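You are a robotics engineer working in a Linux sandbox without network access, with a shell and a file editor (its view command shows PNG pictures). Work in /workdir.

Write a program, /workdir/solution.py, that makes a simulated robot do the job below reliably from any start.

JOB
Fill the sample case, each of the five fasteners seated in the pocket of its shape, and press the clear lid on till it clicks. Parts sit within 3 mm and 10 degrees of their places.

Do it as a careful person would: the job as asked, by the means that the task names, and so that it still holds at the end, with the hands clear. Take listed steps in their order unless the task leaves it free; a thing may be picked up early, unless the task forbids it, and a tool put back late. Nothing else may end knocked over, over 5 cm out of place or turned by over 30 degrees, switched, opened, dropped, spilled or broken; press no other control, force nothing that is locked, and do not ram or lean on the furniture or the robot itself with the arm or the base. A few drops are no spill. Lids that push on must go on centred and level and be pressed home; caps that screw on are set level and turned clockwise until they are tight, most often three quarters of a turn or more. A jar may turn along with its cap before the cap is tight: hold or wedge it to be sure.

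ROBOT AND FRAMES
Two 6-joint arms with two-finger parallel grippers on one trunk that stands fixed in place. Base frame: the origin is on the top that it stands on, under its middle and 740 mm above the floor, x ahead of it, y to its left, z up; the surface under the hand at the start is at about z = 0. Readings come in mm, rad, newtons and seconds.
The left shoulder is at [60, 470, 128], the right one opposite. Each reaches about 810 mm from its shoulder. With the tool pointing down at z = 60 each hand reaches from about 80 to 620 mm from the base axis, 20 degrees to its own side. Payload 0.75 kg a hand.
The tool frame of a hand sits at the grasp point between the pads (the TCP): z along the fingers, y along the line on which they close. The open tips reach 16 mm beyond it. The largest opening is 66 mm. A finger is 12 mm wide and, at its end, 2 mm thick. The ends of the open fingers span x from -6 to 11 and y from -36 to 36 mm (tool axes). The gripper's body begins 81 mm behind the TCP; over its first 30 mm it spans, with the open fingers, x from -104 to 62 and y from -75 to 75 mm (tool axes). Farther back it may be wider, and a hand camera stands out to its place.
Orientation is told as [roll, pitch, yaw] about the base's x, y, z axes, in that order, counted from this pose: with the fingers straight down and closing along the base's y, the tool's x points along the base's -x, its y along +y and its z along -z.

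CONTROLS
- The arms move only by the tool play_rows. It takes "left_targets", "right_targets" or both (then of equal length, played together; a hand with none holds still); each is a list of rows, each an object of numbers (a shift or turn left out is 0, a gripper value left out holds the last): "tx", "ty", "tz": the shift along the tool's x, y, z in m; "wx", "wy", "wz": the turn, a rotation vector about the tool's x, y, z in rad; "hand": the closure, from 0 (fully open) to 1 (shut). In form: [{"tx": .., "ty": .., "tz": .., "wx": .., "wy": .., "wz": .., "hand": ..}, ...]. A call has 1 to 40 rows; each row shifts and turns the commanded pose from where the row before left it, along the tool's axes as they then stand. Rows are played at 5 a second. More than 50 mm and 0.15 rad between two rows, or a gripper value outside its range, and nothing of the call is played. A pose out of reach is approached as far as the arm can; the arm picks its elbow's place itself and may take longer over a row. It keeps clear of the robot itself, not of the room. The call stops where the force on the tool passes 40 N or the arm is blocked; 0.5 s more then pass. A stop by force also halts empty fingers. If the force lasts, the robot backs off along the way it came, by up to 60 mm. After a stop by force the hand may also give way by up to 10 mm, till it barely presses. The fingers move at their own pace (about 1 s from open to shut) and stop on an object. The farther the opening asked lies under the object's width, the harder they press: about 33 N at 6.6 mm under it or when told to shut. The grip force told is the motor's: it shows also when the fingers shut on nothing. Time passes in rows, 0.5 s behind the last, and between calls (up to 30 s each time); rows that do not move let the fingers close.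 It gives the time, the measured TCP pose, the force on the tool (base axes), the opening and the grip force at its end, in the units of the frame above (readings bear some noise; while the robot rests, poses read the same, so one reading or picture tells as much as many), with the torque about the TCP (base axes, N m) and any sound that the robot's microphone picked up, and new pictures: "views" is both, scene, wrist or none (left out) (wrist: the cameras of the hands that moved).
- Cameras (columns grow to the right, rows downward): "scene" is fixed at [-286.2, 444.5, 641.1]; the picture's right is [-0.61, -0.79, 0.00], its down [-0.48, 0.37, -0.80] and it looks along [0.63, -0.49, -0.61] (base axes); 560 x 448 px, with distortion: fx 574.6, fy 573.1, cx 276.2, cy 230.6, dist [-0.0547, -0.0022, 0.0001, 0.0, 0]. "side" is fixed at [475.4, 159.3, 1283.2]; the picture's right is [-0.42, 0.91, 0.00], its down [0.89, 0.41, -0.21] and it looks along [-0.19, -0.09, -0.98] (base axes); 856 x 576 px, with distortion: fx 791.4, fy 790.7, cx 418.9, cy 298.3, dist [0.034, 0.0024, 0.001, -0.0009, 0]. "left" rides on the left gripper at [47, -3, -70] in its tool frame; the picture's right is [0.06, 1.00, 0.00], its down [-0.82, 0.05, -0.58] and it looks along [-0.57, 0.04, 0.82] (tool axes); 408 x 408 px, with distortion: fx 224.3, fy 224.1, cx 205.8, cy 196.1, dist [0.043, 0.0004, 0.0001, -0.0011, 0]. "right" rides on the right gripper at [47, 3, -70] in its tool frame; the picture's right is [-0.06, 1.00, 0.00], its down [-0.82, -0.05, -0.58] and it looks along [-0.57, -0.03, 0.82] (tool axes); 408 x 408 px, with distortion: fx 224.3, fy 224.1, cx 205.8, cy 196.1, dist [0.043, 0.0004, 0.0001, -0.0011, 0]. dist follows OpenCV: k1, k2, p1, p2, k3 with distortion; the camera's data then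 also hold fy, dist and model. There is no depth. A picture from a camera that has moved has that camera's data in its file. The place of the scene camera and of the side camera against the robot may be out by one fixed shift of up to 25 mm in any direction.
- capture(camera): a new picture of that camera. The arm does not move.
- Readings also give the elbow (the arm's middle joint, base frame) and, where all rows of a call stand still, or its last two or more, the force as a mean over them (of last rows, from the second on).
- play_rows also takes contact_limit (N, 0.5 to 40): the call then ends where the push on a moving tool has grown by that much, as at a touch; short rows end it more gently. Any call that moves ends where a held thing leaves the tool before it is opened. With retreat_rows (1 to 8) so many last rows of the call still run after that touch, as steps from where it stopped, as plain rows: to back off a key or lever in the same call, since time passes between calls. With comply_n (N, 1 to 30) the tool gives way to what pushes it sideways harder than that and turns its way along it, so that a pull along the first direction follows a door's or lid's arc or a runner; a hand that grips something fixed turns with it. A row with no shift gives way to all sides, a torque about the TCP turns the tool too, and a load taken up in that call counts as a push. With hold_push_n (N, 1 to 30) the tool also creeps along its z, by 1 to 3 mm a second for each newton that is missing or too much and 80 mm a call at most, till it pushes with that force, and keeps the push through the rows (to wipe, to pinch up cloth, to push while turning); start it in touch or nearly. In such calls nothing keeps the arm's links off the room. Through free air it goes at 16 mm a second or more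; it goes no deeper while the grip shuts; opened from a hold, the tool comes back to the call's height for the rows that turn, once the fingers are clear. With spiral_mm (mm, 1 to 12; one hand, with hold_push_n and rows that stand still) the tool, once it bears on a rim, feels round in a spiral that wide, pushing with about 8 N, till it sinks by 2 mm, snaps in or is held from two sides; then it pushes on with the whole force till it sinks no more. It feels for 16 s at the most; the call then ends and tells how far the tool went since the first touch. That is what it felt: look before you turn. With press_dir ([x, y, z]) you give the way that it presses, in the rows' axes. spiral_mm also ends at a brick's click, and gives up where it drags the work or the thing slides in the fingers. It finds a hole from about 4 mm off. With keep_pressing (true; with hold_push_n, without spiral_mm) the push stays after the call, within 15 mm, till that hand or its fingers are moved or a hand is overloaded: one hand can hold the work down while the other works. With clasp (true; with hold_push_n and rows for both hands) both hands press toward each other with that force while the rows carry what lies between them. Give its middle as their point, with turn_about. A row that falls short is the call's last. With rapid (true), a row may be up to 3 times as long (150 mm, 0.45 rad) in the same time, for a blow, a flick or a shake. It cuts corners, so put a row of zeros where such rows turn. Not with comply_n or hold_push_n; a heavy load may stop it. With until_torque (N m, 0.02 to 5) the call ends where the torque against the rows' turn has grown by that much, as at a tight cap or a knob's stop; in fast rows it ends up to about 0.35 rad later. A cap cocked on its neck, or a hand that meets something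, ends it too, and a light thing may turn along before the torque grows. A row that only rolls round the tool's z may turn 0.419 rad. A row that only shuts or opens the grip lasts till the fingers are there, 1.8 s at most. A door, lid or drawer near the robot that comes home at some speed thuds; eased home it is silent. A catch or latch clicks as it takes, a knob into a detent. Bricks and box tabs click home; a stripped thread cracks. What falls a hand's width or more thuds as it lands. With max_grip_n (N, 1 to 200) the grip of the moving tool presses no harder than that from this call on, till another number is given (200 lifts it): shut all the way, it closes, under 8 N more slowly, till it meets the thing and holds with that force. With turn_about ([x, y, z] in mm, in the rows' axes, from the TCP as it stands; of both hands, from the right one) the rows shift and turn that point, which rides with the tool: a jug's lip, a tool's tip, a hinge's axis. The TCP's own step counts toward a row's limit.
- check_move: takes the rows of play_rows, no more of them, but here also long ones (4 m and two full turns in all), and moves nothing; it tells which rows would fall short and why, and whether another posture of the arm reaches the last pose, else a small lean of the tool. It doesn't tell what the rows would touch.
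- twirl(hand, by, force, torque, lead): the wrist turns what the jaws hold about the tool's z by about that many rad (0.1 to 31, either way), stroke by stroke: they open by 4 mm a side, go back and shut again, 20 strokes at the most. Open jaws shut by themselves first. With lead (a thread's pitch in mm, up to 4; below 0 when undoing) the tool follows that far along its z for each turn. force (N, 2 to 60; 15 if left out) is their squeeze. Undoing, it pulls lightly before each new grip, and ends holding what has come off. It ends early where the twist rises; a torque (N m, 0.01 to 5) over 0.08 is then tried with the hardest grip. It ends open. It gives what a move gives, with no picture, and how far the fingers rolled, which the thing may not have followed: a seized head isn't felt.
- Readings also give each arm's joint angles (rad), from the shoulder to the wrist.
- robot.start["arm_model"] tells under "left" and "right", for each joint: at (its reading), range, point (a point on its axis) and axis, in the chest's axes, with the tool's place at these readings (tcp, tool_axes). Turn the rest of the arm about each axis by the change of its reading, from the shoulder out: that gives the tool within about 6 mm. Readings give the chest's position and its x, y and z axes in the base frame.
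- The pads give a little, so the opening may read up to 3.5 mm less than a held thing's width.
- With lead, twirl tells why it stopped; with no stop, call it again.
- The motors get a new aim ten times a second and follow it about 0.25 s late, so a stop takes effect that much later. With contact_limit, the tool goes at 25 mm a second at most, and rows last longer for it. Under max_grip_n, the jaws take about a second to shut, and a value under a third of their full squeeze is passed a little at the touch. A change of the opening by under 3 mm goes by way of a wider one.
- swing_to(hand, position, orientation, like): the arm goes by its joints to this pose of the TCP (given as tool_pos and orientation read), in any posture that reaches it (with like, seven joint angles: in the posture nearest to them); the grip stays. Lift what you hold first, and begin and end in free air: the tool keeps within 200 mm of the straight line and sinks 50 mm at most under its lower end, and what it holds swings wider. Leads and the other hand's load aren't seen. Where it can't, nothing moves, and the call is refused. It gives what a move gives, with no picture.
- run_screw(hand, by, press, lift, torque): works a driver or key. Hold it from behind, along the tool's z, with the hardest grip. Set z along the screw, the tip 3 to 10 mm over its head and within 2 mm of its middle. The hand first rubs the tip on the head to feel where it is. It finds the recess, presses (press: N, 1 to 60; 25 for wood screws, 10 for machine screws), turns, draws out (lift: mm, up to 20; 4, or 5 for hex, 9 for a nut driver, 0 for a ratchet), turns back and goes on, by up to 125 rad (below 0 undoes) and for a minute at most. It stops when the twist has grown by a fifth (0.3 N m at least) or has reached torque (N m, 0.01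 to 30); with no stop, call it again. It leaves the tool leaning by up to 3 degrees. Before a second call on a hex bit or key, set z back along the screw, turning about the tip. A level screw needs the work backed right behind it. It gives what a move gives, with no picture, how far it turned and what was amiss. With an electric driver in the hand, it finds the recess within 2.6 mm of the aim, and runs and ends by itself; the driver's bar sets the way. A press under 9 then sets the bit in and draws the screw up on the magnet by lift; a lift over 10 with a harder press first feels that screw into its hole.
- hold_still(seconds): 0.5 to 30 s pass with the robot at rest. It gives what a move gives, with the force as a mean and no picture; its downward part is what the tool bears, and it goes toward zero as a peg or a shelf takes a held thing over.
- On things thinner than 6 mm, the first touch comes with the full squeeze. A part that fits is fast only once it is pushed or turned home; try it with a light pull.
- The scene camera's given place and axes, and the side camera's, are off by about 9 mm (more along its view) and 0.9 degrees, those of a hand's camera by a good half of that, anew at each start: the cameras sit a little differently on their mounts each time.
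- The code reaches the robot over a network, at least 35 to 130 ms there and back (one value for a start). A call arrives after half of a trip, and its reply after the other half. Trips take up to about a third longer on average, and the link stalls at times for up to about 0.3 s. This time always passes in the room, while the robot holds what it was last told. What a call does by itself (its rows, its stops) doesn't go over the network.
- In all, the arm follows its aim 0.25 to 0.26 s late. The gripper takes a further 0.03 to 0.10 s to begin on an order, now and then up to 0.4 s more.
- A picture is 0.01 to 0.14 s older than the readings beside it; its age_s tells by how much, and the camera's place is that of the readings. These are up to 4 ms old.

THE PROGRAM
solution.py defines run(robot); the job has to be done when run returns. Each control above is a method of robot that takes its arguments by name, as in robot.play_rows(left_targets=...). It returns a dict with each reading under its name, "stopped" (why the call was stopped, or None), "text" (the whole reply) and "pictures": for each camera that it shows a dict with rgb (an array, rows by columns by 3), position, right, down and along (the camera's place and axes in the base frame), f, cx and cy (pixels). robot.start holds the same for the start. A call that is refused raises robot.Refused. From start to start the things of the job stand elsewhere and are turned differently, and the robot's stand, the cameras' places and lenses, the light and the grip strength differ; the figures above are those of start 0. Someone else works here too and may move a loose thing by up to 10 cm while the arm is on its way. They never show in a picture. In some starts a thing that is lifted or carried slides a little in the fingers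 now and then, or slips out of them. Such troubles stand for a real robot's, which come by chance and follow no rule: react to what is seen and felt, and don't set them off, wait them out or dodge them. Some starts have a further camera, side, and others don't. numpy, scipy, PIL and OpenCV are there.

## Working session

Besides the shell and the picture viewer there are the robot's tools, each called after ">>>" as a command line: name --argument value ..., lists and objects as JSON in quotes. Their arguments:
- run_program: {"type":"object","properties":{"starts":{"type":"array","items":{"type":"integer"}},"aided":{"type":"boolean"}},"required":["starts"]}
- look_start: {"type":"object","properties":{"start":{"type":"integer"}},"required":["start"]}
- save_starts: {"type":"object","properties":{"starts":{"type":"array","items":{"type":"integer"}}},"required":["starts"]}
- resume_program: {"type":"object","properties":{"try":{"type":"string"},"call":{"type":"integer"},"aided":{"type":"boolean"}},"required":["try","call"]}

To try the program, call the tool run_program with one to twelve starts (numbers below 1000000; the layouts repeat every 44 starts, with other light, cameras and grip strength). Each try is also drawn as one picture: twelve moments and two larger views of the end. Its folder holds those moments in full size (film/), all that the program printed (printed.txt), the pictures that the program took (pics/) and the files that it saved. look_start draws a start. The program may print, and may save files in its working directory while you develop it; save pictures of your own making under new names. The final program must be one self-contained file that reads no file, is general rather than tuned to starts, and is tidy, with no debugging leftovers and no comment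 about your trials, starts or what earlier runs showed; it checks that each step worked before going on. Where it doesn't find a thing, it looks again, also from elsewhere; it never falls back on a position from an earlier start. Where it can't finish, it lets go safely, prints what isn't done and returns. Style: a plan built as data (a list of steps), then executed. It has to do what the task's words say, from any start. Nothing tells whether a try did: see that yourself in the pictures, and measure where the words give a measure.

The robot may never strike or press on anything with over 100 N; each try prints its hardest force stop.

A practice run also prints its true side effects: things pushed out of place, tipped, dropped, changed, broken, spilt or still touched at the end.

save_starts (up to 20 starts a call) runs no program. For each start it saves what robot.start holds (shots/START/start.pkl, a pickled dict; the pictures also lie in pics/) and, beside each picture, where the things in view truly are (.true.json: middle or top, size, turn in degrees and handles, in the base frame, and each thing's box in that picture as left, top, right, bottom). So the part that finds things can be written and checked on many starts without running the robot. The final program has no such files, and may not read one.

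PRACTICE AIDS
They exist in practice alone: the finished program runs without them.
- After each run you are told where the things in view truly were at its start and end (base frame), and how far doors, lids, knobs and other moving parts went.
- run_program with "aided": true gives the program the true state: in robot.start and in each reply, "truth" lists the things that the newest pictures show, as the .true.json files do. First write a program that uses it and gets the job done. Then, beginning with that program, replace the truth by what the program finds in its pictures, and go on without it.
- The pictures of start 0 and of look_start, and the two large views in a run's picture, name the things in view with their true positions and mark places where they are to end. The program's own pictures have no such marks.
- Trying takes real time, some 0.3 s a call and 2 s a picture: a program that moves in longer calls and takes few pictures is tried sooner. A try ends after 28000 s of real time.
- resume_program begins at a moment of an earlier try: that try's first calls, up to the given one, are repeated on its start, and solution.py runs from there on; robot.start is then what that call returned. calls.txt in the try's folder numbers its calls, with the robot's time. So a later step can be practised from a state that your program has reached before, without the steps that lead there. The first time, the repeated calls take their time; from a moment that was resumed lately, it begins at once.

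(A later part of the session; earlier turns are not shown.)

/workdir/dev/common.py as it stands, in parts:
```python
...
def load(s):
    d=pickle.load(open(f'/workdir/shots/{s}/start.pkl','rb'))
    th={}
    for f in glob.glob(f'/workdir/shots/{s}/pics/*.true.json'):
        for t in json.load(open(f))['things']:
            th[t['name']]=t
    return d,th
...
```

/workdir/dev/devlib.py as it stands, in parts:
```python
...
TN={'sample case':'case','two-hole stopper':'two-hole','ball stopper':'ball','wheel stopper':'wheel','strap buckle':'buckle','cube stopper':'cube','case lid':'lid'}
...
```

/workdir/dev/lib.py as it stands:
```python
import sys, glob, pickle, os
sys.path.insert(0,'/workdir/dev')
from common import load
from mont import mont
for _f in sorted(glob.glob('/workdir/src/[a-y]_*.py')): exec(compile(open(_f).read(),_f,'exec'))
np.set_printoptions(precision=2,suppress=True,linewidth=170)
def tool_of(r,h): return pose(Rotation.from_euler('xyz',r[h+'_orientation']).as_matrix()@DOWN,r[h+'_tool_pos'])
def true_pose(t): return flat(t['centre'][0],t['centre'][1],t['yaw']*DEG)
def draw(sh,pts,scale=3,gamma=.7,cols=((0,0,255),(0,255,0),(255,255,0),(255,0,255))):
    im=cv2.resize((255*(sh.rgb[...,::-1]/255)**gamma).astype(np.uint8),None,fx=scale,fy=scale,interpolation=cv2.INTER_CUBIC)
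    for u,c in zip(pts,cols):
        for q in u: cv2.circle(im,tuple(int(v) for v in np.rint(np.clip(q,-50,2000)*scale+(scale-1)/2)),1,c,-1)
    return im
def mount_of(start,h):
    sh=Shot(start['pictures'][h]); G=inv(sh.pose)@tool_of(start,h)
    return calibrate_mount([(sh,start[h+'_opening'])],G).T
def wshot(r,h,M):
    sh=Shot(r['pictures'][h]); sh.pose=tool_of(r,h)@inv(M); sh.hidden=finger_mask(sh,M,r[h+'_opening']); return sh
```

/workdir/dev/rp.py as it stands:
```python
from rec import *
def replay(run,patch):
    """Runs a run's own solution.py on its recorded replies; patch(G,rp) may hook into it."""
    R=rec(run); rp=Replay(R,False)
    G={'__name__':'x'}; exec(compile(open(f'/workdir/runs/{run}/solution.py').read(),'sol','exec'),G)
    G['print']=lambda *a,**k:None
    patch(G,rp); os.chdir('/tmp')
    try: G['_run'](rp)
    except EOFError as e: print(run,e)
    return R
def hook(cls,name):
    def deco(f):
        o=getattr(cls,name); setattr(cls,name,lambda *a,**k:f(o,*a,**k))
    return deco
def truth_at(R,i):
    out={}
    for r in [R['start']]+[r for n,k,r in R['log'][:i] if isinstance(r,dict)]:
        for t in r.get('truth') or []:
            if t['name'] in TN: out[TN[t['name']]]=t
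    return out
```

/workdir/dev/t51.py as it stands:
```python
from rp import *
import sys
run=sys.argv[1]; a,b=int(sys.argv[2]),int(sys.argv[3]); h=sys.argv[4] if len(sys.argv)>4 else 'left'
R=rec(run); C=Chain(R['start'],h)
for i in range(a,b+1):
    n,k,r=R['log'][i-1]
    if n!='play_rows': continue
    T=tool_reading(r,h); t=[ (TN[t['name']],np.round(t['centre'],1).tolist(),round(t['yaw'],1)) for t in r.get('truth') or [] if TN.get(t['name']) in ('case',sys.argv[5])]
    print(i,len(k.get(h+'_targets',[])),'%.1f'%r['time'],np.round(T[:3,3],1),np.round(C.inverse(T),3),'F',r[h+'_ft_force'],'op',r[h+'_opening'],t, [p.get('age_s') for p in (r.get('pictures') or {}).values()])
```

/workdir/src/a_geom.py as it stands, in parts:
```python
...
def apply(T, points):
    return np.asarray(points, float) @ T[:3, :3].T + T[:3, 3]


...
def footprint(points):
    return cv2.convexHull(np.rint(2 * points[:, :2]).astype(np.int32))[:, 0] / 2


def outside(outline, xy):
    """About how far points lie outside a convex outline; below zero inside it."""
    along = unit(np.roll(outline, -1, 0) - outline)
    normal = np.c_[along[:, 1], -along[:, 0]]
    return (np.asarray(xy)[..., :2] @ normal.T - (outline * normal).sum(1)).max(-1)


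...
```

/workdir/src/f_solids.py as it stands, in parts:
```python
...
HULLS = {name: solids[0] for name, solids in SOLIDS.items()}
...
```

View /workdir/view/a.png

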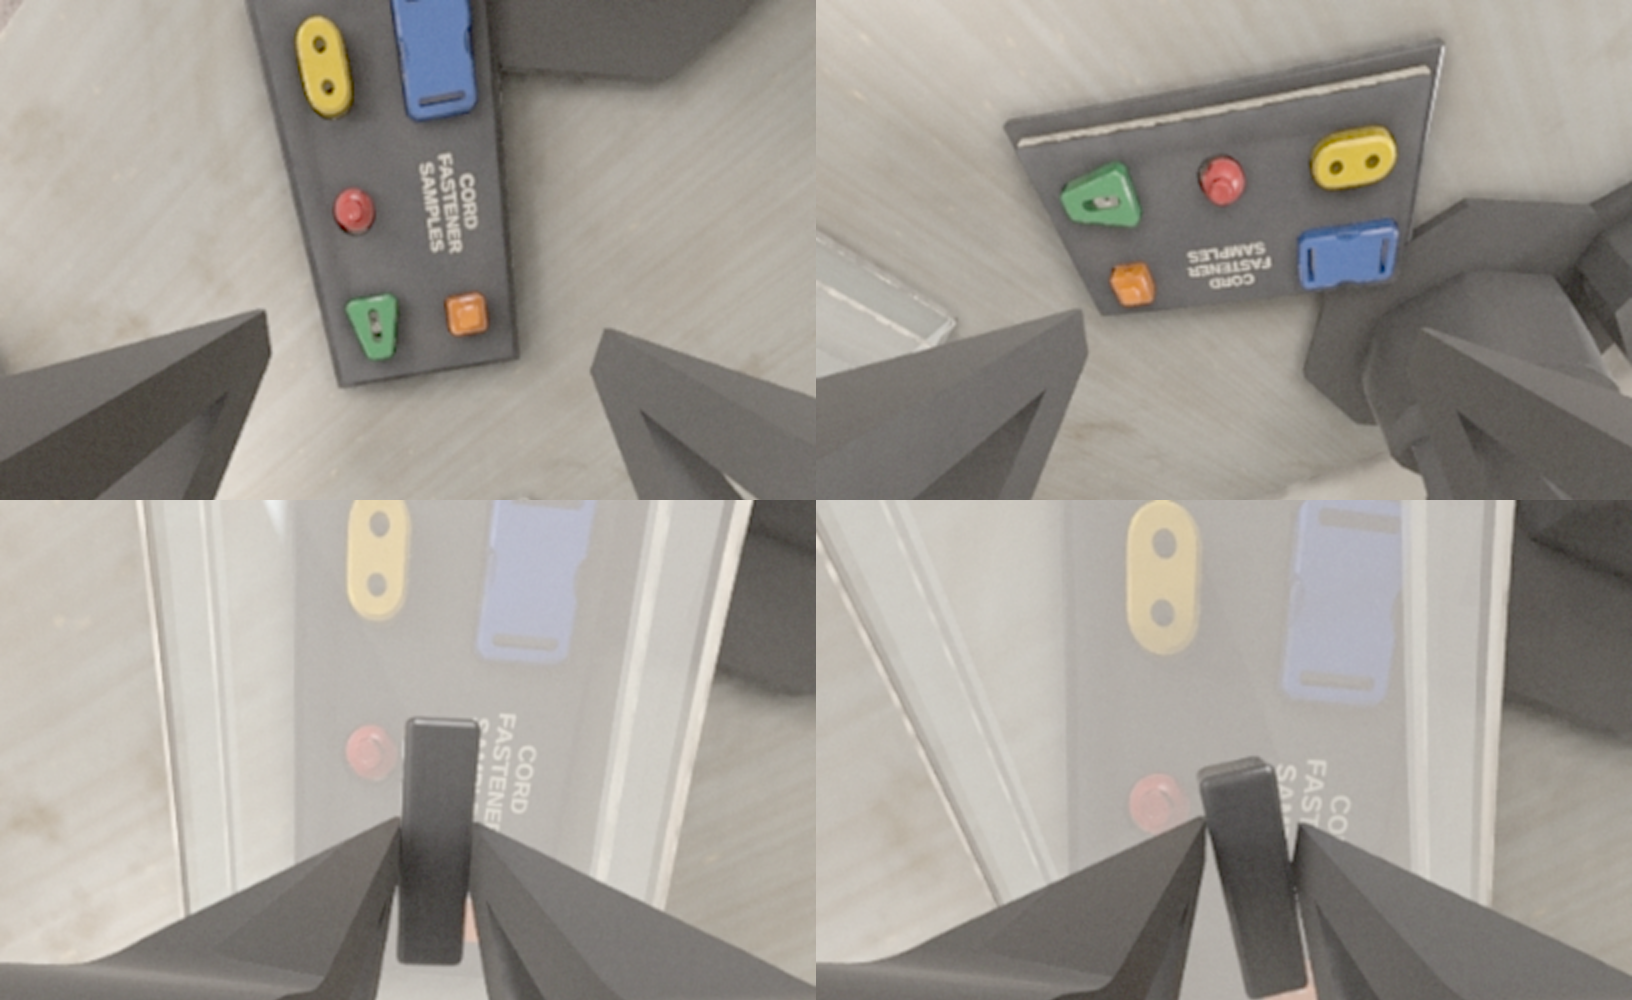

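```bash
cd /workdir/dev; for r in "448 458" "486 496" "552 562"; do python t51.py ../runs/029_start11 $r left lid | cut -c1-200; echo; done; awk '$1>=440 && $1<=460' ../runs/029_start11/exp.txt | cut -c1-190; awk '$1>=280 && $1<=312' ../runs/029_start13/exp.txt | cut -c1-190;  python t51.py ../runs/029_start13 292 302 left lid | cut -c1-200
```

```text
448 1 549.9 [282.2 225.6  51.4] [0.64 0.09 2.13 0.4  0.97 1.26] F [0.9, 0.0, 6.6] op 13.3 [('case', [117.0, 288.0, 11.0], -32.0), ('lid', [278.0, 223.0, 25.0], -131.0)] []
449 1 550.7 [282.2 225.6  51.4] [0.64 0.09 2.13 0.4  0.97 1.26] F [1.2, 0.8, 6.3] op 13.3 [('case', [117.0, 288.0, 11.0], -32.0), ('lid', [278.0, 223.0, 25.0], -131.0)] [0.03]
451 13 554.2 [129.5 266.8 128.6] [ 1.09 -0.27  2.22  0.17  1.41  0.53] F [7.8, -15.4, 1.2] op 13.3 [('case', [116.0, 288.0, 11.0], -32.0), ('lid', [126.0, 275.0, 102.0], 151.0)] []
452 1 555.1 [129.4 267.  128.6] [ 1.09 -0.27  2.22  0.17  1.41  0.53] F [7.9, -15.4, 1.9] op 13.3 [('case', [116.0, 288.0, 11.0], -32.0), ('lid', [126.0, 276.0, 102.0], 151.0)] [0.028]
453 4 556.7 [121.5 272.8  91.7] [ 1.12 -0.2   2.3   0.15  1.31  0.54] F [5.8, -13.5, 4.3] op 17.4 [('case', [116.0, 288.0, 11.0], -32.0), ('lid', [120.0, 283.0, 67.0], 165.0)] []
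454 1 557.6 [121.4 273.2  91.2] [ 1.13 -0.2   2.3   0.15  1.31  0.54] F [5.1, -13.1, 3.6] op 17.4 [('case', [116.0, 288.0, 11.0], -32.0), ('lid', [120.0, 284.0, 66.0], 165.0)] [0.025]
455 2 558.7 [121.4 273.5  91.2] [ 1.12 -0.2   2.31  0.15  1.31  0.54] F [5.5, -13.5, 4.1] op 17.4 [('case', [116.0, 288.0, 11.0], -32.0), ('lid', [120.0, 284.0, 66.0], 165.0)] []
456 1 559.6 [121.3 273.6  91.1] [ 1.13 -0.2   2.31  0.15  1.31  0.54] F [4.1, -13.4, 2.3] op 17.4 [('case', [116.0, 288.0, 11.0], -32.0), ('lid', [119.0, 284.0, 66.0], 165.0)] []
457 3 560.9 [120.  272.2 123.6] [ 1.13 -0.26  2.23  0.15  1.43  0.56] F [4.7, -16.2, -2.5] op 15.2 [('case', [116.0, 288.0, 11.0], -32.0), ('lid', [124.0, 277.0, 101.0], 155.0)] []

486 1 602.7 [282.8 229.9  50.6] [0.62 0.06 2.18 0.42 0.91 1.39] F [-0.4, 2.3, 4.2] op 13.6 [('case', [116.0, 288.0, 11.0], -32.0), ('lid', [281.0, 228.0, 25.0], -121.0)] []
487 1 603.5 [282.8 229.9  50.6] [0.62 0.06 2.18 0.42 0.91 1.39] F [-1.3, 1.2, 4.0] op 13.6 [('case', [116.0, 288.0, 11.0], -32.0), ('lid', [281.0, 228.0, 25.0], -121.0)] [0.047]
489 14 607.2 [128.3 266.8 125.7] [ 1.1  -0.27  2.23  0.16  1.4   0.53] F [7.2, -13.9, -1.3] op 13.6 [('case', [116.0, 288.0, 11.0], -32.0), ('lid', [126.0, 275.0, 100.0], 150.0)] []
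490 1 608.1 [128.1 267.5 126.5] [ 1.1  -0.27  2.23  0.16  1.41  0.52] F [7.3, -14.4, 0.6] op 13.6 [('case', [116.0, 288.0, 11.0], -32.0), ('lid', [126.0, 276.0, 101.0], 150.0)] [0.031]
491 4 609.8 [120.5 274.4  92.4] [ 1.13 -0.21  2.31  0.15  1.31  0.54] F [5.4, -14.2, 4.1] op 17.7 [('case', [116.0, 288.0, 11.0], -32.0), ('lid', [119.0, 284.0, 68.0], 165.0)] []
492 1 610.6 [120.3 274.7  92. ] [ 1.13 -0.21  2.31  0.15  1.31  0.54] F [5.9, -12.7, 3.8] op 17.7 [('case', [116.0, 288.0, 11.0], -32.0), ('lid', [119.0, 285.0, 67.0], 165.0)] [0.048]
493 2 611.8 [120.2 275.   91.3] [ 1.13 -0.21  2.31  0.15  1.31  0.54] F [5.1, -13.7, 3.3] op 17.7 [('case', [116.0, 288.0, 11.0], -32.0), ('lid', [118.0, 285.0, 67.0], 166.0)] []
494 1 612.6 [120.2 275.1  91.2] [ 1.13 -0.21  2.31  0.15  1.31  0.54] F [4.5, -11.4, 3.8] op 17.7 [('case', [116.0, 288.0, 11.0], -32.0), ('lid', [118.0, 285.0, 67.0], 166.0)] []
495 3 613.8 [119.5 271.7 121.3] [ 1.14 -0.26  2.25  0.15  1.42  0.56] F [5.8, -17.2, -2.8] op 15.2 [('case', [116.0, 288.0, 11.0], -32.0), ('lid', [123.0, 277.0, 98.0], 155.0)] []

552 1 694.8 [281.1 225.1  49.5] [0.64 0.07 2.16 0.41 0.93 1.33] F [-0.9, 2.5, 2.8] op 13.3 [('case', [116.0, 288.0, 11.0], -32.0), ('lid', [278.0, 222.0, 25.0], -126.0)] []
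553 1 695.6 [281.1 225.1  49.5] [0.64 0.07 2.16 0.41 0.93 1.33] F [-1.9, 2.9, 2.9] op 13.3 [('case', [116.0, 288.0, 11.0], -32.0), ('lid', [278.0, 222.0, 25.0], -126.0)] [0.048]
555 13 699.1 [127.9 266.5 126.4] [ 1.1  -0.27  2.23  0.17  1.4   0.53] F [7.1, -16.7, 1.3] op 13.6 [('case', [116.0, 288.0, 11.0], -32.0), ('lid', [125.0, 275.0, 102.0], 151.0)] []
556 1 700.0 [127.8 266.7 126.6] [ 1.1  -0.27  2.23  0.17  1.4   0.53] F [8.0, -16.0, 1.6] op 13.6 [('case', [116.0, 288.0, 11.0], -32.0), ('lid', [125.0, 275.0, 102.0], 151.0)] [0.032]
557 4 701.8 [121.3 274.6  89.2] [ 1.12 -0.2   2.31  0.16  1.31  0.53] F [2.7, -10.8, 4.7] op 17.7 [('case', [116.0, 288.0, 11.0], -32.0), ('lid', [118.0, 285.0, 66.0], 166.0)] []
558 1 702.7 [121.1 274.7  89.1] [ 1.12 -0.2   2.31  0.16  1.31  0.53] F [3.3, -11.3, 5.3] op 17.7 [('case', [116.0, 288.0, 11.0], -32.0), ('lid', [117.0, 285.0, 66.0], 166.0)] [0.052]
559 2 703.8 [121.  274.7  89. ] [ 1.12 -0.2   2.31  0.16  1.31  0.53] F [3.9, -13.2, 5.9] op 17.7 [('case', [116.0, 288.0, 11.0], -32.0), ('lid', [117.0, 285.0, 66.0], 166.0)] []
560 1 704.7 [120.9 274.8  89. ] [ 1.12 -0.2   2.31  0.16  1.31  0.53] F [4.3, -13.1, 4.7] op 17.7 [('case', [116.0, 288.0, 11.0], -32.0), ('lid', [117.0, 285.0, 66.0], 166.0)] []
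561 3 705.9 [120.9 271.8 121.7] [ 1.13 -0.26  2.24  0.15  1.42  0.55] F [6.5, -18.7, -2.6] op 15.2 [('case', [116.0, 288.0, 11.0], -32.0), ('lid', [123.0, 277.0, 98.0], 155.0)] []

449     opening 13.3 [-0.21  0.00 -0.69 -0.12  0.14 -0.41] lid 0.78/298 lid 0.24/55 lid 0.34/78 lid 0.79/302 lid 0.91/270 lid 0.86/183
452     sight  slid [ 0.44 -0.93  0.24 -1.10 -0.59  1.19] F2 lid 0.69/144 case 0.70/75
454     sight [ 3.94 -3.57 31.68  0.09 -0.78  2.41] [ 3.64 -3.17 31.19  0.21 -0.78  2.37] F4 lid 0.04/11 lid 0.14/37
454 >> press the lid on: the lid has shifted in the hand
280     seat buckle True 1.00/40 [-0.11 -0.15  0.14]
280     seat wheel True 1.00/37 [ 0.52  0.31 -0.45]
280     seat two-hole True 1.00/38 [-0.36 -0.03  0.14]
280     seat cube True 1.00/25 [ 0.29 -0.64 -0.01]
280     seat ball True 1.00/42 [ 0.48 -0.05 -0.22]
283   find lid (455,121,-0,149°) (455,120,-0,149°) calls 3 lid 1.00/234 lid 0.06/18 lid 0.08/18 lid 1.00/231
284   pick lid left (455,121,-0,149°) lean 10 r 528 t=327
295     opening 13.3 [-0.24  0.14  0.02  0.15 -0.01 -0.62] lid 0.93/307 lid 0.92/306 lid 0.92/276 lid 0.90/184
298     sight  slid [ 0.00  0.00  0.00  0.00  0.00  0.00] F-1 lid 0.31/65 lid 0.50/103
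298 >> press the lid on: the lid has shifted in the hand
311   set down lid (212,30,0,30°)
292 1 340.9 [445.4 118.1  57.1] [0.72 0.56 1.34 0.05 1.1  0.25] F [0.9, -1.8, 3.6] op 31.0 [('case', [201.0, 193.0, 11.0], -178.0), ('lid', [443.0, 111.0, 25.0], 148.0)] []
293 2 342.3 [444.8 118.3  56.2] [0.72 0.56 1.34 0.05 1.1  0.25] F [0.0, -0.9, 5.1] op 13.3 [('case', [201.0, 193.0, 11.0], -178.0), ('lid', [443.0, 111.0, 25.0], 148.0)] []
294 1 343.2 [444.8 118.3  56.2] [0.72 0.56 1.34 0.05 1.1  0.25] F [0.0, -0.7, 5.6] op 13.3 [('case', [201.0, 193.0, 11.0], -178.0), ('lid', [443.0, 111.0, 25.0], 148.0)] []
295 1 344.0 [444.8 118.3  56.2] [0.72 0.56 1.34 0.05 1.1  0.25] F [0.8, -0.9, 6.7] op 13.3 [('case', [201.0, 193.0, 11.0], -178.0), ('lid', [443.0, 111.0, 25.0], 148.0)] [0.052]
297 10 346.9 [200.2 200.9 127.2] [ 1.15 -0.13  2.06 -0.1   1.2   1.32] F [3.3, -6.6, -0.9] op 13.3 [('case', [201.0, 193.0, 11.0], -178.0), ('lid', [201.0, 192.0, 93.0], -178.0)] []
298 1 347.7 [199.7 202.  126.9] [ 1.15 -0.13  2.07 -0.1   1.2   1.32] F [2.7, -7.3, -0.7] op 13.3 [('case', [201.0, 193.0, 11.0], -178.0), ('lid', [201.0, 193.0, 92.0], -178.0)] [0.038]
299 2 348.9 [199.6 202.1 126.9] [ 1.15 -0.13  2.07 -0.1   1.2   1.32] F [2.6, -6.0, -0.6] op 13.3 [('case', [201.0, 193.0, 11.0], -178.0), ('lid', [201.0, 193.0, 92.0], -178.0)] []
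300 1 349.7 [199.6 202.2 126.9] [ 1.15 -0.13  2.07 -0.1   1.2   1.33] F [2.8, -6.2, -0.6] op 13.3 [('case', [201.0, 193.0, 11.0], -178.0), ('lid', [201.0, 193.0, 92.0], -178.0)] []
302 21 358.4 [195.3  33.2 125.3] [ 1.17  0.36  1.43  0.25  1.35 -1.43] F [-3.1, 7.1, -3.0] op 13.3 [('case', [201.0, 193.0, 11.0], -178.0), ('lid', [196.0, 26.0, 85.0], 30.0)] []
```

```bash
cd /workdir/runs; for d in 02[4-9]_*; do [ -f $d/exp.txt ] && grep -A3 "pick lid" $d/exp.txt | grep -vE "^--|find" | cut -c1-125 | sed "s/^/$d /" | grep -E "pick|slid|left the" ; done | cut -c1-135 | head -80
```

```text
025_start3 256   pick lid left (425,315,-0,86°) lean 0 r 396 t=289
025_start3 270     sight  slid [-0.04 -0.18 -0.03 -0.29 -0.03  0.19] F-1 lid 0.85/158 case 0.84/102
025_start5 543   pick lid left (495,149,0,87°) lean 10 r 540 t=589
025_start5 557     sight  slid [-0.07  0.08 -0.09  0.13  0.05 -0.01] F1 lid 0.80/156 case 0.98/149
026_start0 507   pick lid left (484,92,-0,91°) lean 20 r 568 t=566
026_start0 520     sight  slid [-0.14  0.14 -0.24  0.14  0.30  0.16] F-2 lid 0.85/180 case 0.94/96
026_start1 336   pick lid left (497,98,0,87°) lean 20 r 573 t=404
026_start1 350     sight  slid [ 0.25  0.04 -0.13  0.11 -0.12  0.09] F-3 lid 0.73/142 case 0.99/135
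026_start10 340   pick lid left (479,66,-0,97°) lean 20 r 582 t=370
026_start10 354   ! ['stopped in row 1 (left hand): the held thing left the tool; the commanded pose is now the measured one'] [241.88 
026_start10 354     sight  slid [ 0.00  0.00  0.00  0.00  0.00  0.00] F-1 lid 0.15/26 lid 0.20/37
026_start4 387   pick lid left (460,242,-0,91°) lean 0 r 460 t=427
026_start4 401     sight  slid [ 0.36 -0.84  0.03 -1.01 -0.58 -0.04] F-1 lid 0.73/148 case 0.77/77
026_start6 314   pick lid left (424,332,-0,9°) lean 0 r 389 t=355
026_start6 328     sight  slid [ 0.14 -0.49  0.12 -0.50 -0.21 -0.01] F-3 lid 0.75/146 case 0.79/93
026_start8 279   pick lid left (396,322,0,103°) lean 0 r 367 t=316
026_start8 292     sight  slid [ 0.18 -0.91  0.14 -1.20 -0.33  0.15] F-1 lid 0.82/150 case 0.98/96
029_start10 297   pick lid left (490,53,0,97°) lean 30 r 599 t=310
029_start10 312     sight  slid [-0.30 -0.76 -0.08 -0.80  0.30  0.27] F-2 lid 0.77/166 case 0.91/94
029_start11 344   pick lid left (363,129,-0,87°) lean 20 r 456 t=414
029_start11 359     sight  slid [-0.09 -1.61 -4.79 -1.95 -0.26  0.32] F3 lid 0.38/82 lid 0.63/134 case 0.69/72
029_start11 381   pick lid left (283,235,-0,61°) lean 20 r 324 t=463
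029_start11 395   ! ['stopped in row 8 (left hand): the held thing left the tool; the commanded pose is now the measured one'] [229.54 
029_start11 395 >> press the lid on: stopped in row 8 (left hand): the held thing left the tool; the commanded pose is now the measured
029_start11 410   pick lid left (286,234,-0,60°) lean 20 r 326 t=500
029_start11 423   ! ['stopped in row 9 (left hand): the held thing left the tool; the commanded pose is now the measured one'] [210.63 
029_start11 423 >> press the lid on: stopped in row 9 (left hand): the held thing left the tool; the commanded pose is now the measured
029_start11 438   pick lid left (273,225,-0,49°) lean 20 r 325 t=536
029_start11 452     sight  slid [ 0.44 -0.93  0.24 -1.10 -0.59  1.19] F2 lid 0.69/144 case 0.70/75
029_start11 476   pick lid left (276,229,-0,59°) lean 20 r 323 t=590
029_start11 490     sight  slid [ 0.25 -1.07  0.07 -1.35 -0.31  0.73] F1 lid 0.64/134 case 0.71/75
029_start11 513   pick lid left (277,226,-0,59°) lean 20 r 326 t=645
029_start11 526   ! ['stopped in row 8 (left hand): the held thing left the tool; the commanded pose is now the measured one'] [228.19 
029_start11 526 >> press the lid on: stopped in row 8 (left hand): the held thing left the tool; the commanded pose is now the measured
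029_start11 541   pick lid left (271,225,-0,54°) lean 20 r 324 t=680
029_start11 556     sight  slid [ 0.41 -1.05 -0.14 -1.38 -0.33  0.97] F2 lid 0.55/116 case 0.73/75
029_start11 575   pick lid left (278,229,-0,59°) lean 20 r 325 t=731
029_start11 588   ! ['stopped in row 8 (left hand): the held thing left the tool; the commanded pose is now the measured one'] [222.48 
029_start11 588 >> press the lid on: stopped in row 8 (left hand): the held thing left the tool; the commanded pose is now the measured
029_start13 284   pick lid left (455,121,-0,149°) lean 10 r 528 t=327
029_start13 298     sight  slid [ 0.00  0.00  0.00  0.00  0.00  0.00] F-1 lid 0.31/65 lid 0.50/103
029_start13 315   pick lid left (212,31,-0,31°) lean 0 r 464 t=373
029_start13 329     sight  slid [ 0.14  0.03  0.13 -0.03 -0.28  0.14] F-1 lid 0.78/163 case 0.97/106
029_start14 469   pick lid left (418,121,0,83°) lean 10 r 500 t=522
029_start14 483     sight  slid [-0.06 -0.91 -0.18 -1.17  0.27  0.01] F-2 lid 0.68/134 case 0.91/107
029_start24 330   pick lid left (436,97,-0,169°) lean 10 r 530 t=378
029_start24 343     sight  slid [-0.08 -0.55 -0.12 -0.63  0.39  0.12] F-2 lid 0.66/133 case 0.94/79
029_start30 494   pick lid left (353,444,0,162°) lean 10 r 294 t=558
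029_start30 508     sight  slid [-0.38 -0.69 -0.36 -0.74  0.34  0.32] F-3 lid 0.69/136 case 0.83/85
```

```bash
cd /workdir; cat > solution.py <<'E'
def run(robot):
    row=dict(tx=0.0255/8,ty=-0.004/8,tz=-0.068/8)
    def show(r): print(r['time'],r['left_tool_pos'],r['left_opening'],r['left_finger_force'],r['left_ft_force'],r['stopped'],[(t['centre'],t['yaw']) for t in r.get('truth') or [] if 'lid' in t['name']])
    show(robot.start)
    for k in range(4): show(robot.play_rows(left_targets=[row]*2))
    for k in range(4): show(robot.play_rows(left_targets=[{}]*2))
    show(robot.play_rows(left_targets=[dict(tx=-0.0255/2,tz=0.068/2*.9)]*2))
    show(robot.play_rows(left_targets=[dict(tx=0.0255/2,tz=-0.068/2*.9)]*2,views='wrist'))
E
```

```text
(no output)
```

>>> resume_program --try "029_start11" --call 393 --aided true

```text
start 11: the program ran to its end; ended at 489 s after 10 calls; force stops 1, the hardest at 46 N; side effects: none; picture: runs/030_start11/film.png
truly, at the start (base frame, mm): sample case middle [117.0, 287.0, 11.0], turned -32.0 degrees; two-hole stopper middle [250.0, 69.0, 7.0], turned 174.0 degrees; ball stopper middle [263.0, 283.0, 11.0], turned 136.0 degrees; wheel stopper middle [439.0, 307.0, 7.0], turned -25.0 degrees; strap buckle middle [372.0, -144.0, 7.0], turned -102.0 degrees; cube stopper middle [242.0, 143.0, 11.0], turned 170.0 degrees; case lid middle [368.0, 127.0, 25.0], turned -94.0 degrees; scrap tray middle [335.0, -280.0, 13.0], turned -90.0 degrees; stock carton middle [645.0, 420.0, 60.0], turned -88.0 degrees; stock carton middle [655.0, 150.0, 50.0], turned -93.0 degrees
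truly, at the end (base frame, mm): sample case middle [117.0, 288.0, 11.0], turned -32.0 degrees; two-hole stopper middle [50.0, 299.0, 22.0], turned -32.0 degrees; ball stopper middle [102.0, 268.0, 26.0], turned 98.0 degrees; wheel stopper middle [155.0, 234.0, 22.0], turned -32.0 degrees; strap buckle middle [79.0, 343.0, 22.0], turned -32.0 degrees; cube stopper middle [183.0, 278.0, 26.0], turned 149.0 degrees; case lid middle [292.0, 232.0, 25.0], turned -120.0 degrees; dispenser foot middle [325.0, -480.0, 49.0], turned -90.0 degrees; scrap tray middle [335.0, -280.0, 13.0], turned -90.0 degrees; leaflet middle [604.0, -480.0, 133.0], turned -90.0 degrees; spool middle [305.0, -650.0, 29.0], turned -90.0 degrees; empty spool middle [415.0, -720.0, 29.0], turned -90.0 degrees; stock carton middle [655.0, 150.0, 50.0], turned -93.0 degrees; stock carton middle [645.0, 420.0, 60.0], turned -88.0 degrees
478.1 [293.1, 235.7, 50.5] 13.3 22.6 [1.0, 0.6, 7.1] None [([290.0, 232.0, 25.0], -120.0)]
479.2 [289.8, 238.3, 59.1] 13.6 23.5 [0.9, -0.3, -5.7] None [([286.0, 235.0, 34.0], -120.0)]
480.3 [290.7, 237.6, 78.1] 14.6 0.1 [-0.2, -0.1, -4.4] None [([289.0, 235.0, 26.0], -120.0)]
481.5 [293.5, 235.8, 89.8] 0.0 18.2 [0.2, 0.3, 2.9] stopped in row 2 (left hand): the held thing left the tool; the commanded pose is now the measured one [([290.0, 234.0, 25.0], -120.0)]
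482.6 [290.5, 237.3, 98.3] 0.0 18.4 [0.4, -0.2, -3.8] None [([290.0, 234.0, 25.0], -120.0)]
483.6 [290.8, 237.3, 99.2] 0.0 17.7 [0.4, 0.3, -3.7] None [([290.0, 234.0, 25.0], -120.0)]
484.6 [290.9, 237.2, 99.5] 0.0 17.8 [-0.5, -0.6, -3.1] None [([290.0, 234.0, 25.0], -120.0)]
485.7 [291.0, 237.1, 99.7] 0.0 18.5 [-0.5, -0.7, -3.7] None [([290.0, 234.0, 25.0], -120.0)]
486.7 [291.2, 237.1, 99.9] 0.0 18.1 [-0.1, -0.8, -3.1] None [([290.0, 234.0, 25.0], -120.0)]
488.0 [293.4, 236.4, 64.2] 0.0 0.0 [0.3, -0.8, 1.0] stopped in row 2 (left hand): the force on the tool passed its limit at 46 N (the readings are from after the stop); the commanded pose is now the measured one [([292.0, 232.0, 25.0], -120.0)]
489.0 [291.9, 237.0, 123.1] 0.0 0.1 [0.5, 0.4, -4.7] None [([292.0, 232.0, 25.0], -120.0)]
```

```bash
cd /workdir/dev; python - <<'E'
from rec import *
import json
rows=[]
for s in range(44):
    tr={}
    for f in glob.glob(f'/workdir/shots/{s}/pics/*.true.json'):
        d=json.load(open(f)); L=d if isinstance(d,list) else d.get('things',d)
        for t in L:
            if t['name'] in TN: tr[TN[t['name']]]=t
    for n,t in tr.items():
        o=footprint(apply(true_pose(t),HULLS[n]))
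        rows.append((outside(o,np.array([[60.,470.]]))[0],outside(o,np.zeros((1,2)))[0],outside(o,np.array([[60.,-470.]]))[0],s,n,t['centre'][:2]))
for k in range(3):
    print(['left','pole','right'][k],[(round(r[k]),*r[3:]) for r in sorted(rows,key=lambda r:r[k])[:10]])
E
cat ../src/a_geom.py; cat ../src/h_world.py
```

```text
left [(81, 11, 'case', [117.0, 287.0]), (87, 9, 'case', [108.0, 277.0]), (97, 42, 'wheel', [116.0, 361.0]), (121, 37, 'wheel', [161.0, 375.0]), (125, 1, 'cube', [106.0, 340.0]), (126, 23, 'case', [194.0, 275.0]), (134, 5, 'wheel', [164.0, 344.0]), (135, 15, 'wheel', [189.0, 384.0]), (136, 31, 'ball', [107.0, 333.0]), (152, 31, 'case', [267.0, 379.0])]
pole [(65, 37, 'ball', [72.0, 14.0]), (75, 43, 'case', [131.0, -72.0]), (76, 26, 'buckle', [87.0, 59.0]), (80, 14, 'two-hole', [93.0, 11.0]), (81, 7, 'buckle', [99.0, -57.0]), (83, 13, 'buckle', [97.0, 52.0]), (89, 27, 'ball', [98.0, -34.0]), (91, 25, 'case', [57.0, 156.0]), (91, 25, 'two-hole', [113.0, 22.0]), (97, 9, 'two-hole', [102.0, 36.0])]
right [(301, 43, 'case', [131.0, -72.0]), (310, 30, 'case', [178.0, -50.0]), (334, 22, 'buckle', [243.0, -133.0]), (342, 36, 'ball', [231.0, -138.0]), (356, 16, 'buckle', [201.0, -115.0]), (360, 11, 'buckle', [372.0, -144.0]), (361, 8, 'buckle', [287.0, -114.0]), (375, 8, 'two-hole', [170.0, -97.0]), (375, 1, 'buckle', [260.0, -123.0]), (380, 19, 'buckle', [323.0, -137.0])]
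from collections import Counter, namedtuple
from contextlib import suppress

import numpy as np
import cv2
from scipy import ndimage
from scipy.spatial.transform import Rotation

DEG = np.pi / 180
DOWN = np.diag([-1.0, 1.0, -1.0])
HANDS = ("left", "right")


# ---------------------------------------------------------------- poses (4 x 4 matrices, mm and rad)

def pose(rot=None, pos=None):
    out = np.eye(4)
    if rot is not None:
        out[:3, :3] = rot
    if pos is not None:
        out[:3, 3] = pos
    return out


def shift(x=0.0, y=0.0, z=0.0):
    return pose(None, (x, y, z))


def rotation(vector):
    return cv2.Rodrigues(np.asarray(vector, float))[0]


def turn(x=0.0, y=0.0, z=0.0):
    return pose(rotation((x, y, z)))


def flat(x, y, yaw=0.0, z=0.0):
    return pose(rotation((0, 0, yaw)), (x, y, z))


def inv(T):
    return pose(T[:3, :3].T, -T[:3, :3].T @ T[:3, 3])


def from_vector(v):
    """Pose from three shifts and a rotation vector."""
    return pose(rotation(v[3:]), v[:3])


def to_vector(T):
    return np.r_[T[:3, 3], Rotation.from_matrix(T[:3, :3]).as_rotvec()]


def apply(T, points):
    return np.asarray(points, float) @ T[:3, :3].T + T[:3, 3]


def adjoint(T):
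    """Carries a small motion (shift, turn) from the frame T into its parent frame."""
    x, y, z = T[:3, 3]
    out = np.zeros((6, 6))
    out[:3, :3] = out[3:, 3:] = T[:3, :3]
    out[:3, 3:] = np.array([[0, -z, y], [z, 0, -x], [-y, x, 0]]) @ T[:3, :3]
    return out


def spread(shifts, turns, frame=None):
    """Covariance of a small motion, from standard deviations (mm, degrees) along the axes of a frame."""
    cov = np.diag(np.r_[np.broadcast_to(shifts, 3), np.broadcast_to(turns, 3) * DEG] ** 2)
    return cov if frame is None else adjoint(frame) @ cov @ adjoint(frame).T


def yaw_of(T):
    return np.arctan2(T[1, 0] - T[0, 1], T[0, 0] + T[1, 1])


def tilt_of(T):
    return np.arccos(np.clip(T[2, 2], -1, 1))


def stands(T):
    """Whether a thing at this pose stands upright on the table."""
    return T[2, 3] < 3 and tilt_of(T) < 3 * DEG


def lowest(T, points):
    return apply(T, points)[:, 2].min()


def twist_between(A, B):
    return np.linalg.norm(to_vector(inv(A) @ B)[3:])


def wrap(angle, period=2 * np.pi):
    return (angle + period / 2) % period - period / 2


def unit(v):
    return v / np.maximum(np.linalg.norm(v, axis=-1, keepdims=True), 1e-9)


def at_height(xy, z):
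    xy = np.asarray(xy, float)
    return np.concatenate([xy, np.broadcast_to(z, xy.shape[:-1])[..., None]], -1)


def box_points(*spans):
    return np.stack(np.meshgrid(*(np.linspace(a, b, 2 + int((b - a) / 32)) for a, b in spans)), -1).reshape(-1, 3)


# ---------------------------------------------------------------- convex outlines (anticlockwise)

def oblong(a, b, cut):
    return np.array([(a, cut - b), (a, b - cut), (a - cut, b), (cut - a, b),
                     (-a, b - cut), (-a, cut - b), (cut - a, -b), (a - cut, -b)], float)


def disc(r, n=24):
    t = np.arange(n) * 2 * np.pi / n
    return r * np.c_[np.cos(t), np.sin(t)]


def stadium(a, b):
    t = np.linspace(-np.pi / 2, np.pi / 2, 9)
    half = np.c_[a - b + b * np.cos(t), b * np.sin(t)]
    return np.r_[half, -half]


def wedge(a, wide, narrow, cut, nick):
    slope = (wide - narrow) / (2 * a)
    half = np.array([(a, narrow - nick), (a - nick, narrow + nick * slope), (cut - a, wide - cut * slope), (-a, wide - cut)])
    return np.r_[half, half[::-1] * (1, -1)]


def footprint(points):
    return cv2.convexHull(np.rint(2 * points[:, :2]).astype(np.int32))[:, 0] / 2


def outside(outline, xy):
    """About how far points lie outside a convex outline; below zero inside it."""
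    along = unit(np.roll(outline, -1, 0) - outline)
    normal = np.c_[along[:, 1], -along[:, 0]]
    return (np.asarray(xy)[..., :2] @ normal.T - (outline * normal).sum(1)).max(-1)


def along_outline(outline, spacing, shortest=0.0):
    """Points round an outline, and its direction at each."""
    points, directions = [], []
    for a, b in zip(outline, np.roll(outline, -1, 0)):
        length = np.linalg.norm(b - a)
        if length > shortest:
            n = max(1, int(length / spacing))
            points.append(a + (b - a) * ((np.arange(n) + 0.5) / n)[:, None])
            directions.append(np.tile((b - a) / length, (n, 1)))
    return np.concatenate(points), np.concatenate(directions)


# ---------------------------------------------------------------- where the hands and the things truly are

class World:
    """A Kalman filter over what each arm's readings are out by, and over the poses of the things on the table.

    An arm's errors are an offset of each joint, a small motion of its tool and one of its foot.
    """

    def __init__(self, chains, things):
        self.chains = chains
        self.slots = {hand: slice(18 * i, 18 * i + 18) for i, hand in enumerate(HANDS)}
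        self.slots.update({name: slice(36 + 6 * i, 42 + 6 * i) for i, name in enumerate(things)})
        arm = np.r_[np.array([1.0, 0.5, 0.5, 2.5, 1.5, 2.0]) * DEG, 0.5, 0.3, 0.7, np.full(3, 0.2 * DEG),
                    1.0, 1.0, 2.0, np.full(3, 0.15 * DEG)]
        self.errors = {hand: np.zeros(18) for hand in HANDS}
        self.cov = np.diag(np.r_[arm, arm, np.ones(6 * len(things))] ** 2)
        self.poses = {}

    def true_tool(self, hand, joints, errors=None):
        errors = self.errors[hand] if errors is None else errors
        chain = self.chains[hand]
        foot = shift(*chain.shoulder) @ from_vector(errors[12:]) @ shift(*-chain.shoulder)
        return foot @ chain.forward(joints + errors[:6]) @ from_vector(errors[6:12])

    def joints_for(self, hand, tool):
        """The joint readings at which the tool truly has this pose."""
        errors, chain = self.errors[hand], self.chains[hand]
        foot = shift(*chain.shoulder) @ from_vector(errors[12:]) @ shift(*-chain.shoulder)
        joints = chain.inverse(inv(foot) @ tool @ inv(from_vector(errors[6:12])))
        return None if joints is None else joints - errors[:6]

    def put(self, name, T, slide=15.0, twist=10.0):
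        """Sets a thing down at a pose, with so much doubt (mm, degrees); unless it stands, its height and tilt are in doubt too."""
        slot, (rise, tilt) = self.slots[name], (0.2, 0.1) if stands(T) else (4.0, 10.0)
        self.poses[name] = T
        self.cov[slot, :] = self.cov[:, slot] = 0
        self.cov[slot, slot] = spread((slide, slide, rise), (tilt, tilt, twist), pose(T[:3, :3].T))

    def loosen(self, name, slide, twist):
        """Allows for a thing having been nudged."""
        self.cov[self.slots[name], self.slots[name]] += spread((slide, slide, 0.0), (0.0, 0.0, twist))

    def expect(self, name, hand, joints, mount):
        """The thing's pose as the hand's camera should see it, its covariance, and how it hangs on the state."""
        def seen(errors):
            return mount @ inv(self.true_tool(hand, joints, errors)) @ self.poses[name]

        guess = seen(self.errors[hand])
        slopes = np.zeros((6, len(self.cov)))
        slopes[:, self.slots[name]] = np.eye(6)
        slopes[:, self.slots[hand]] = np.array([to_vector(inv(guess) @ seen(self.errors[hand] + step)) / 1e-5
                                                for step in 1e-5 * np.eye(18)]).T
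        return guess, slopes @ self.cov @ slopes.T + spread(0.3, 0.12, inv(guess)), slopes

    def learn(self, expected, fit):
        guess, cov, slopes = expected
        gain = self.cov @ slopes.T @ np.linalg.inv(cov)
        change = gain @ to_vector(inv(guess) @ fit.T)
        self.cov = self.cov - gain @ (cov - fit.cov) @ gain.T
        for hand in HANDS:
            self.errors[hand] = self.errors[hand] + change[self.slots[hand]]
        for name, T in self.poses.items():
            self.poses[name] = T @ from_vector(change[self.slots[name]])
```

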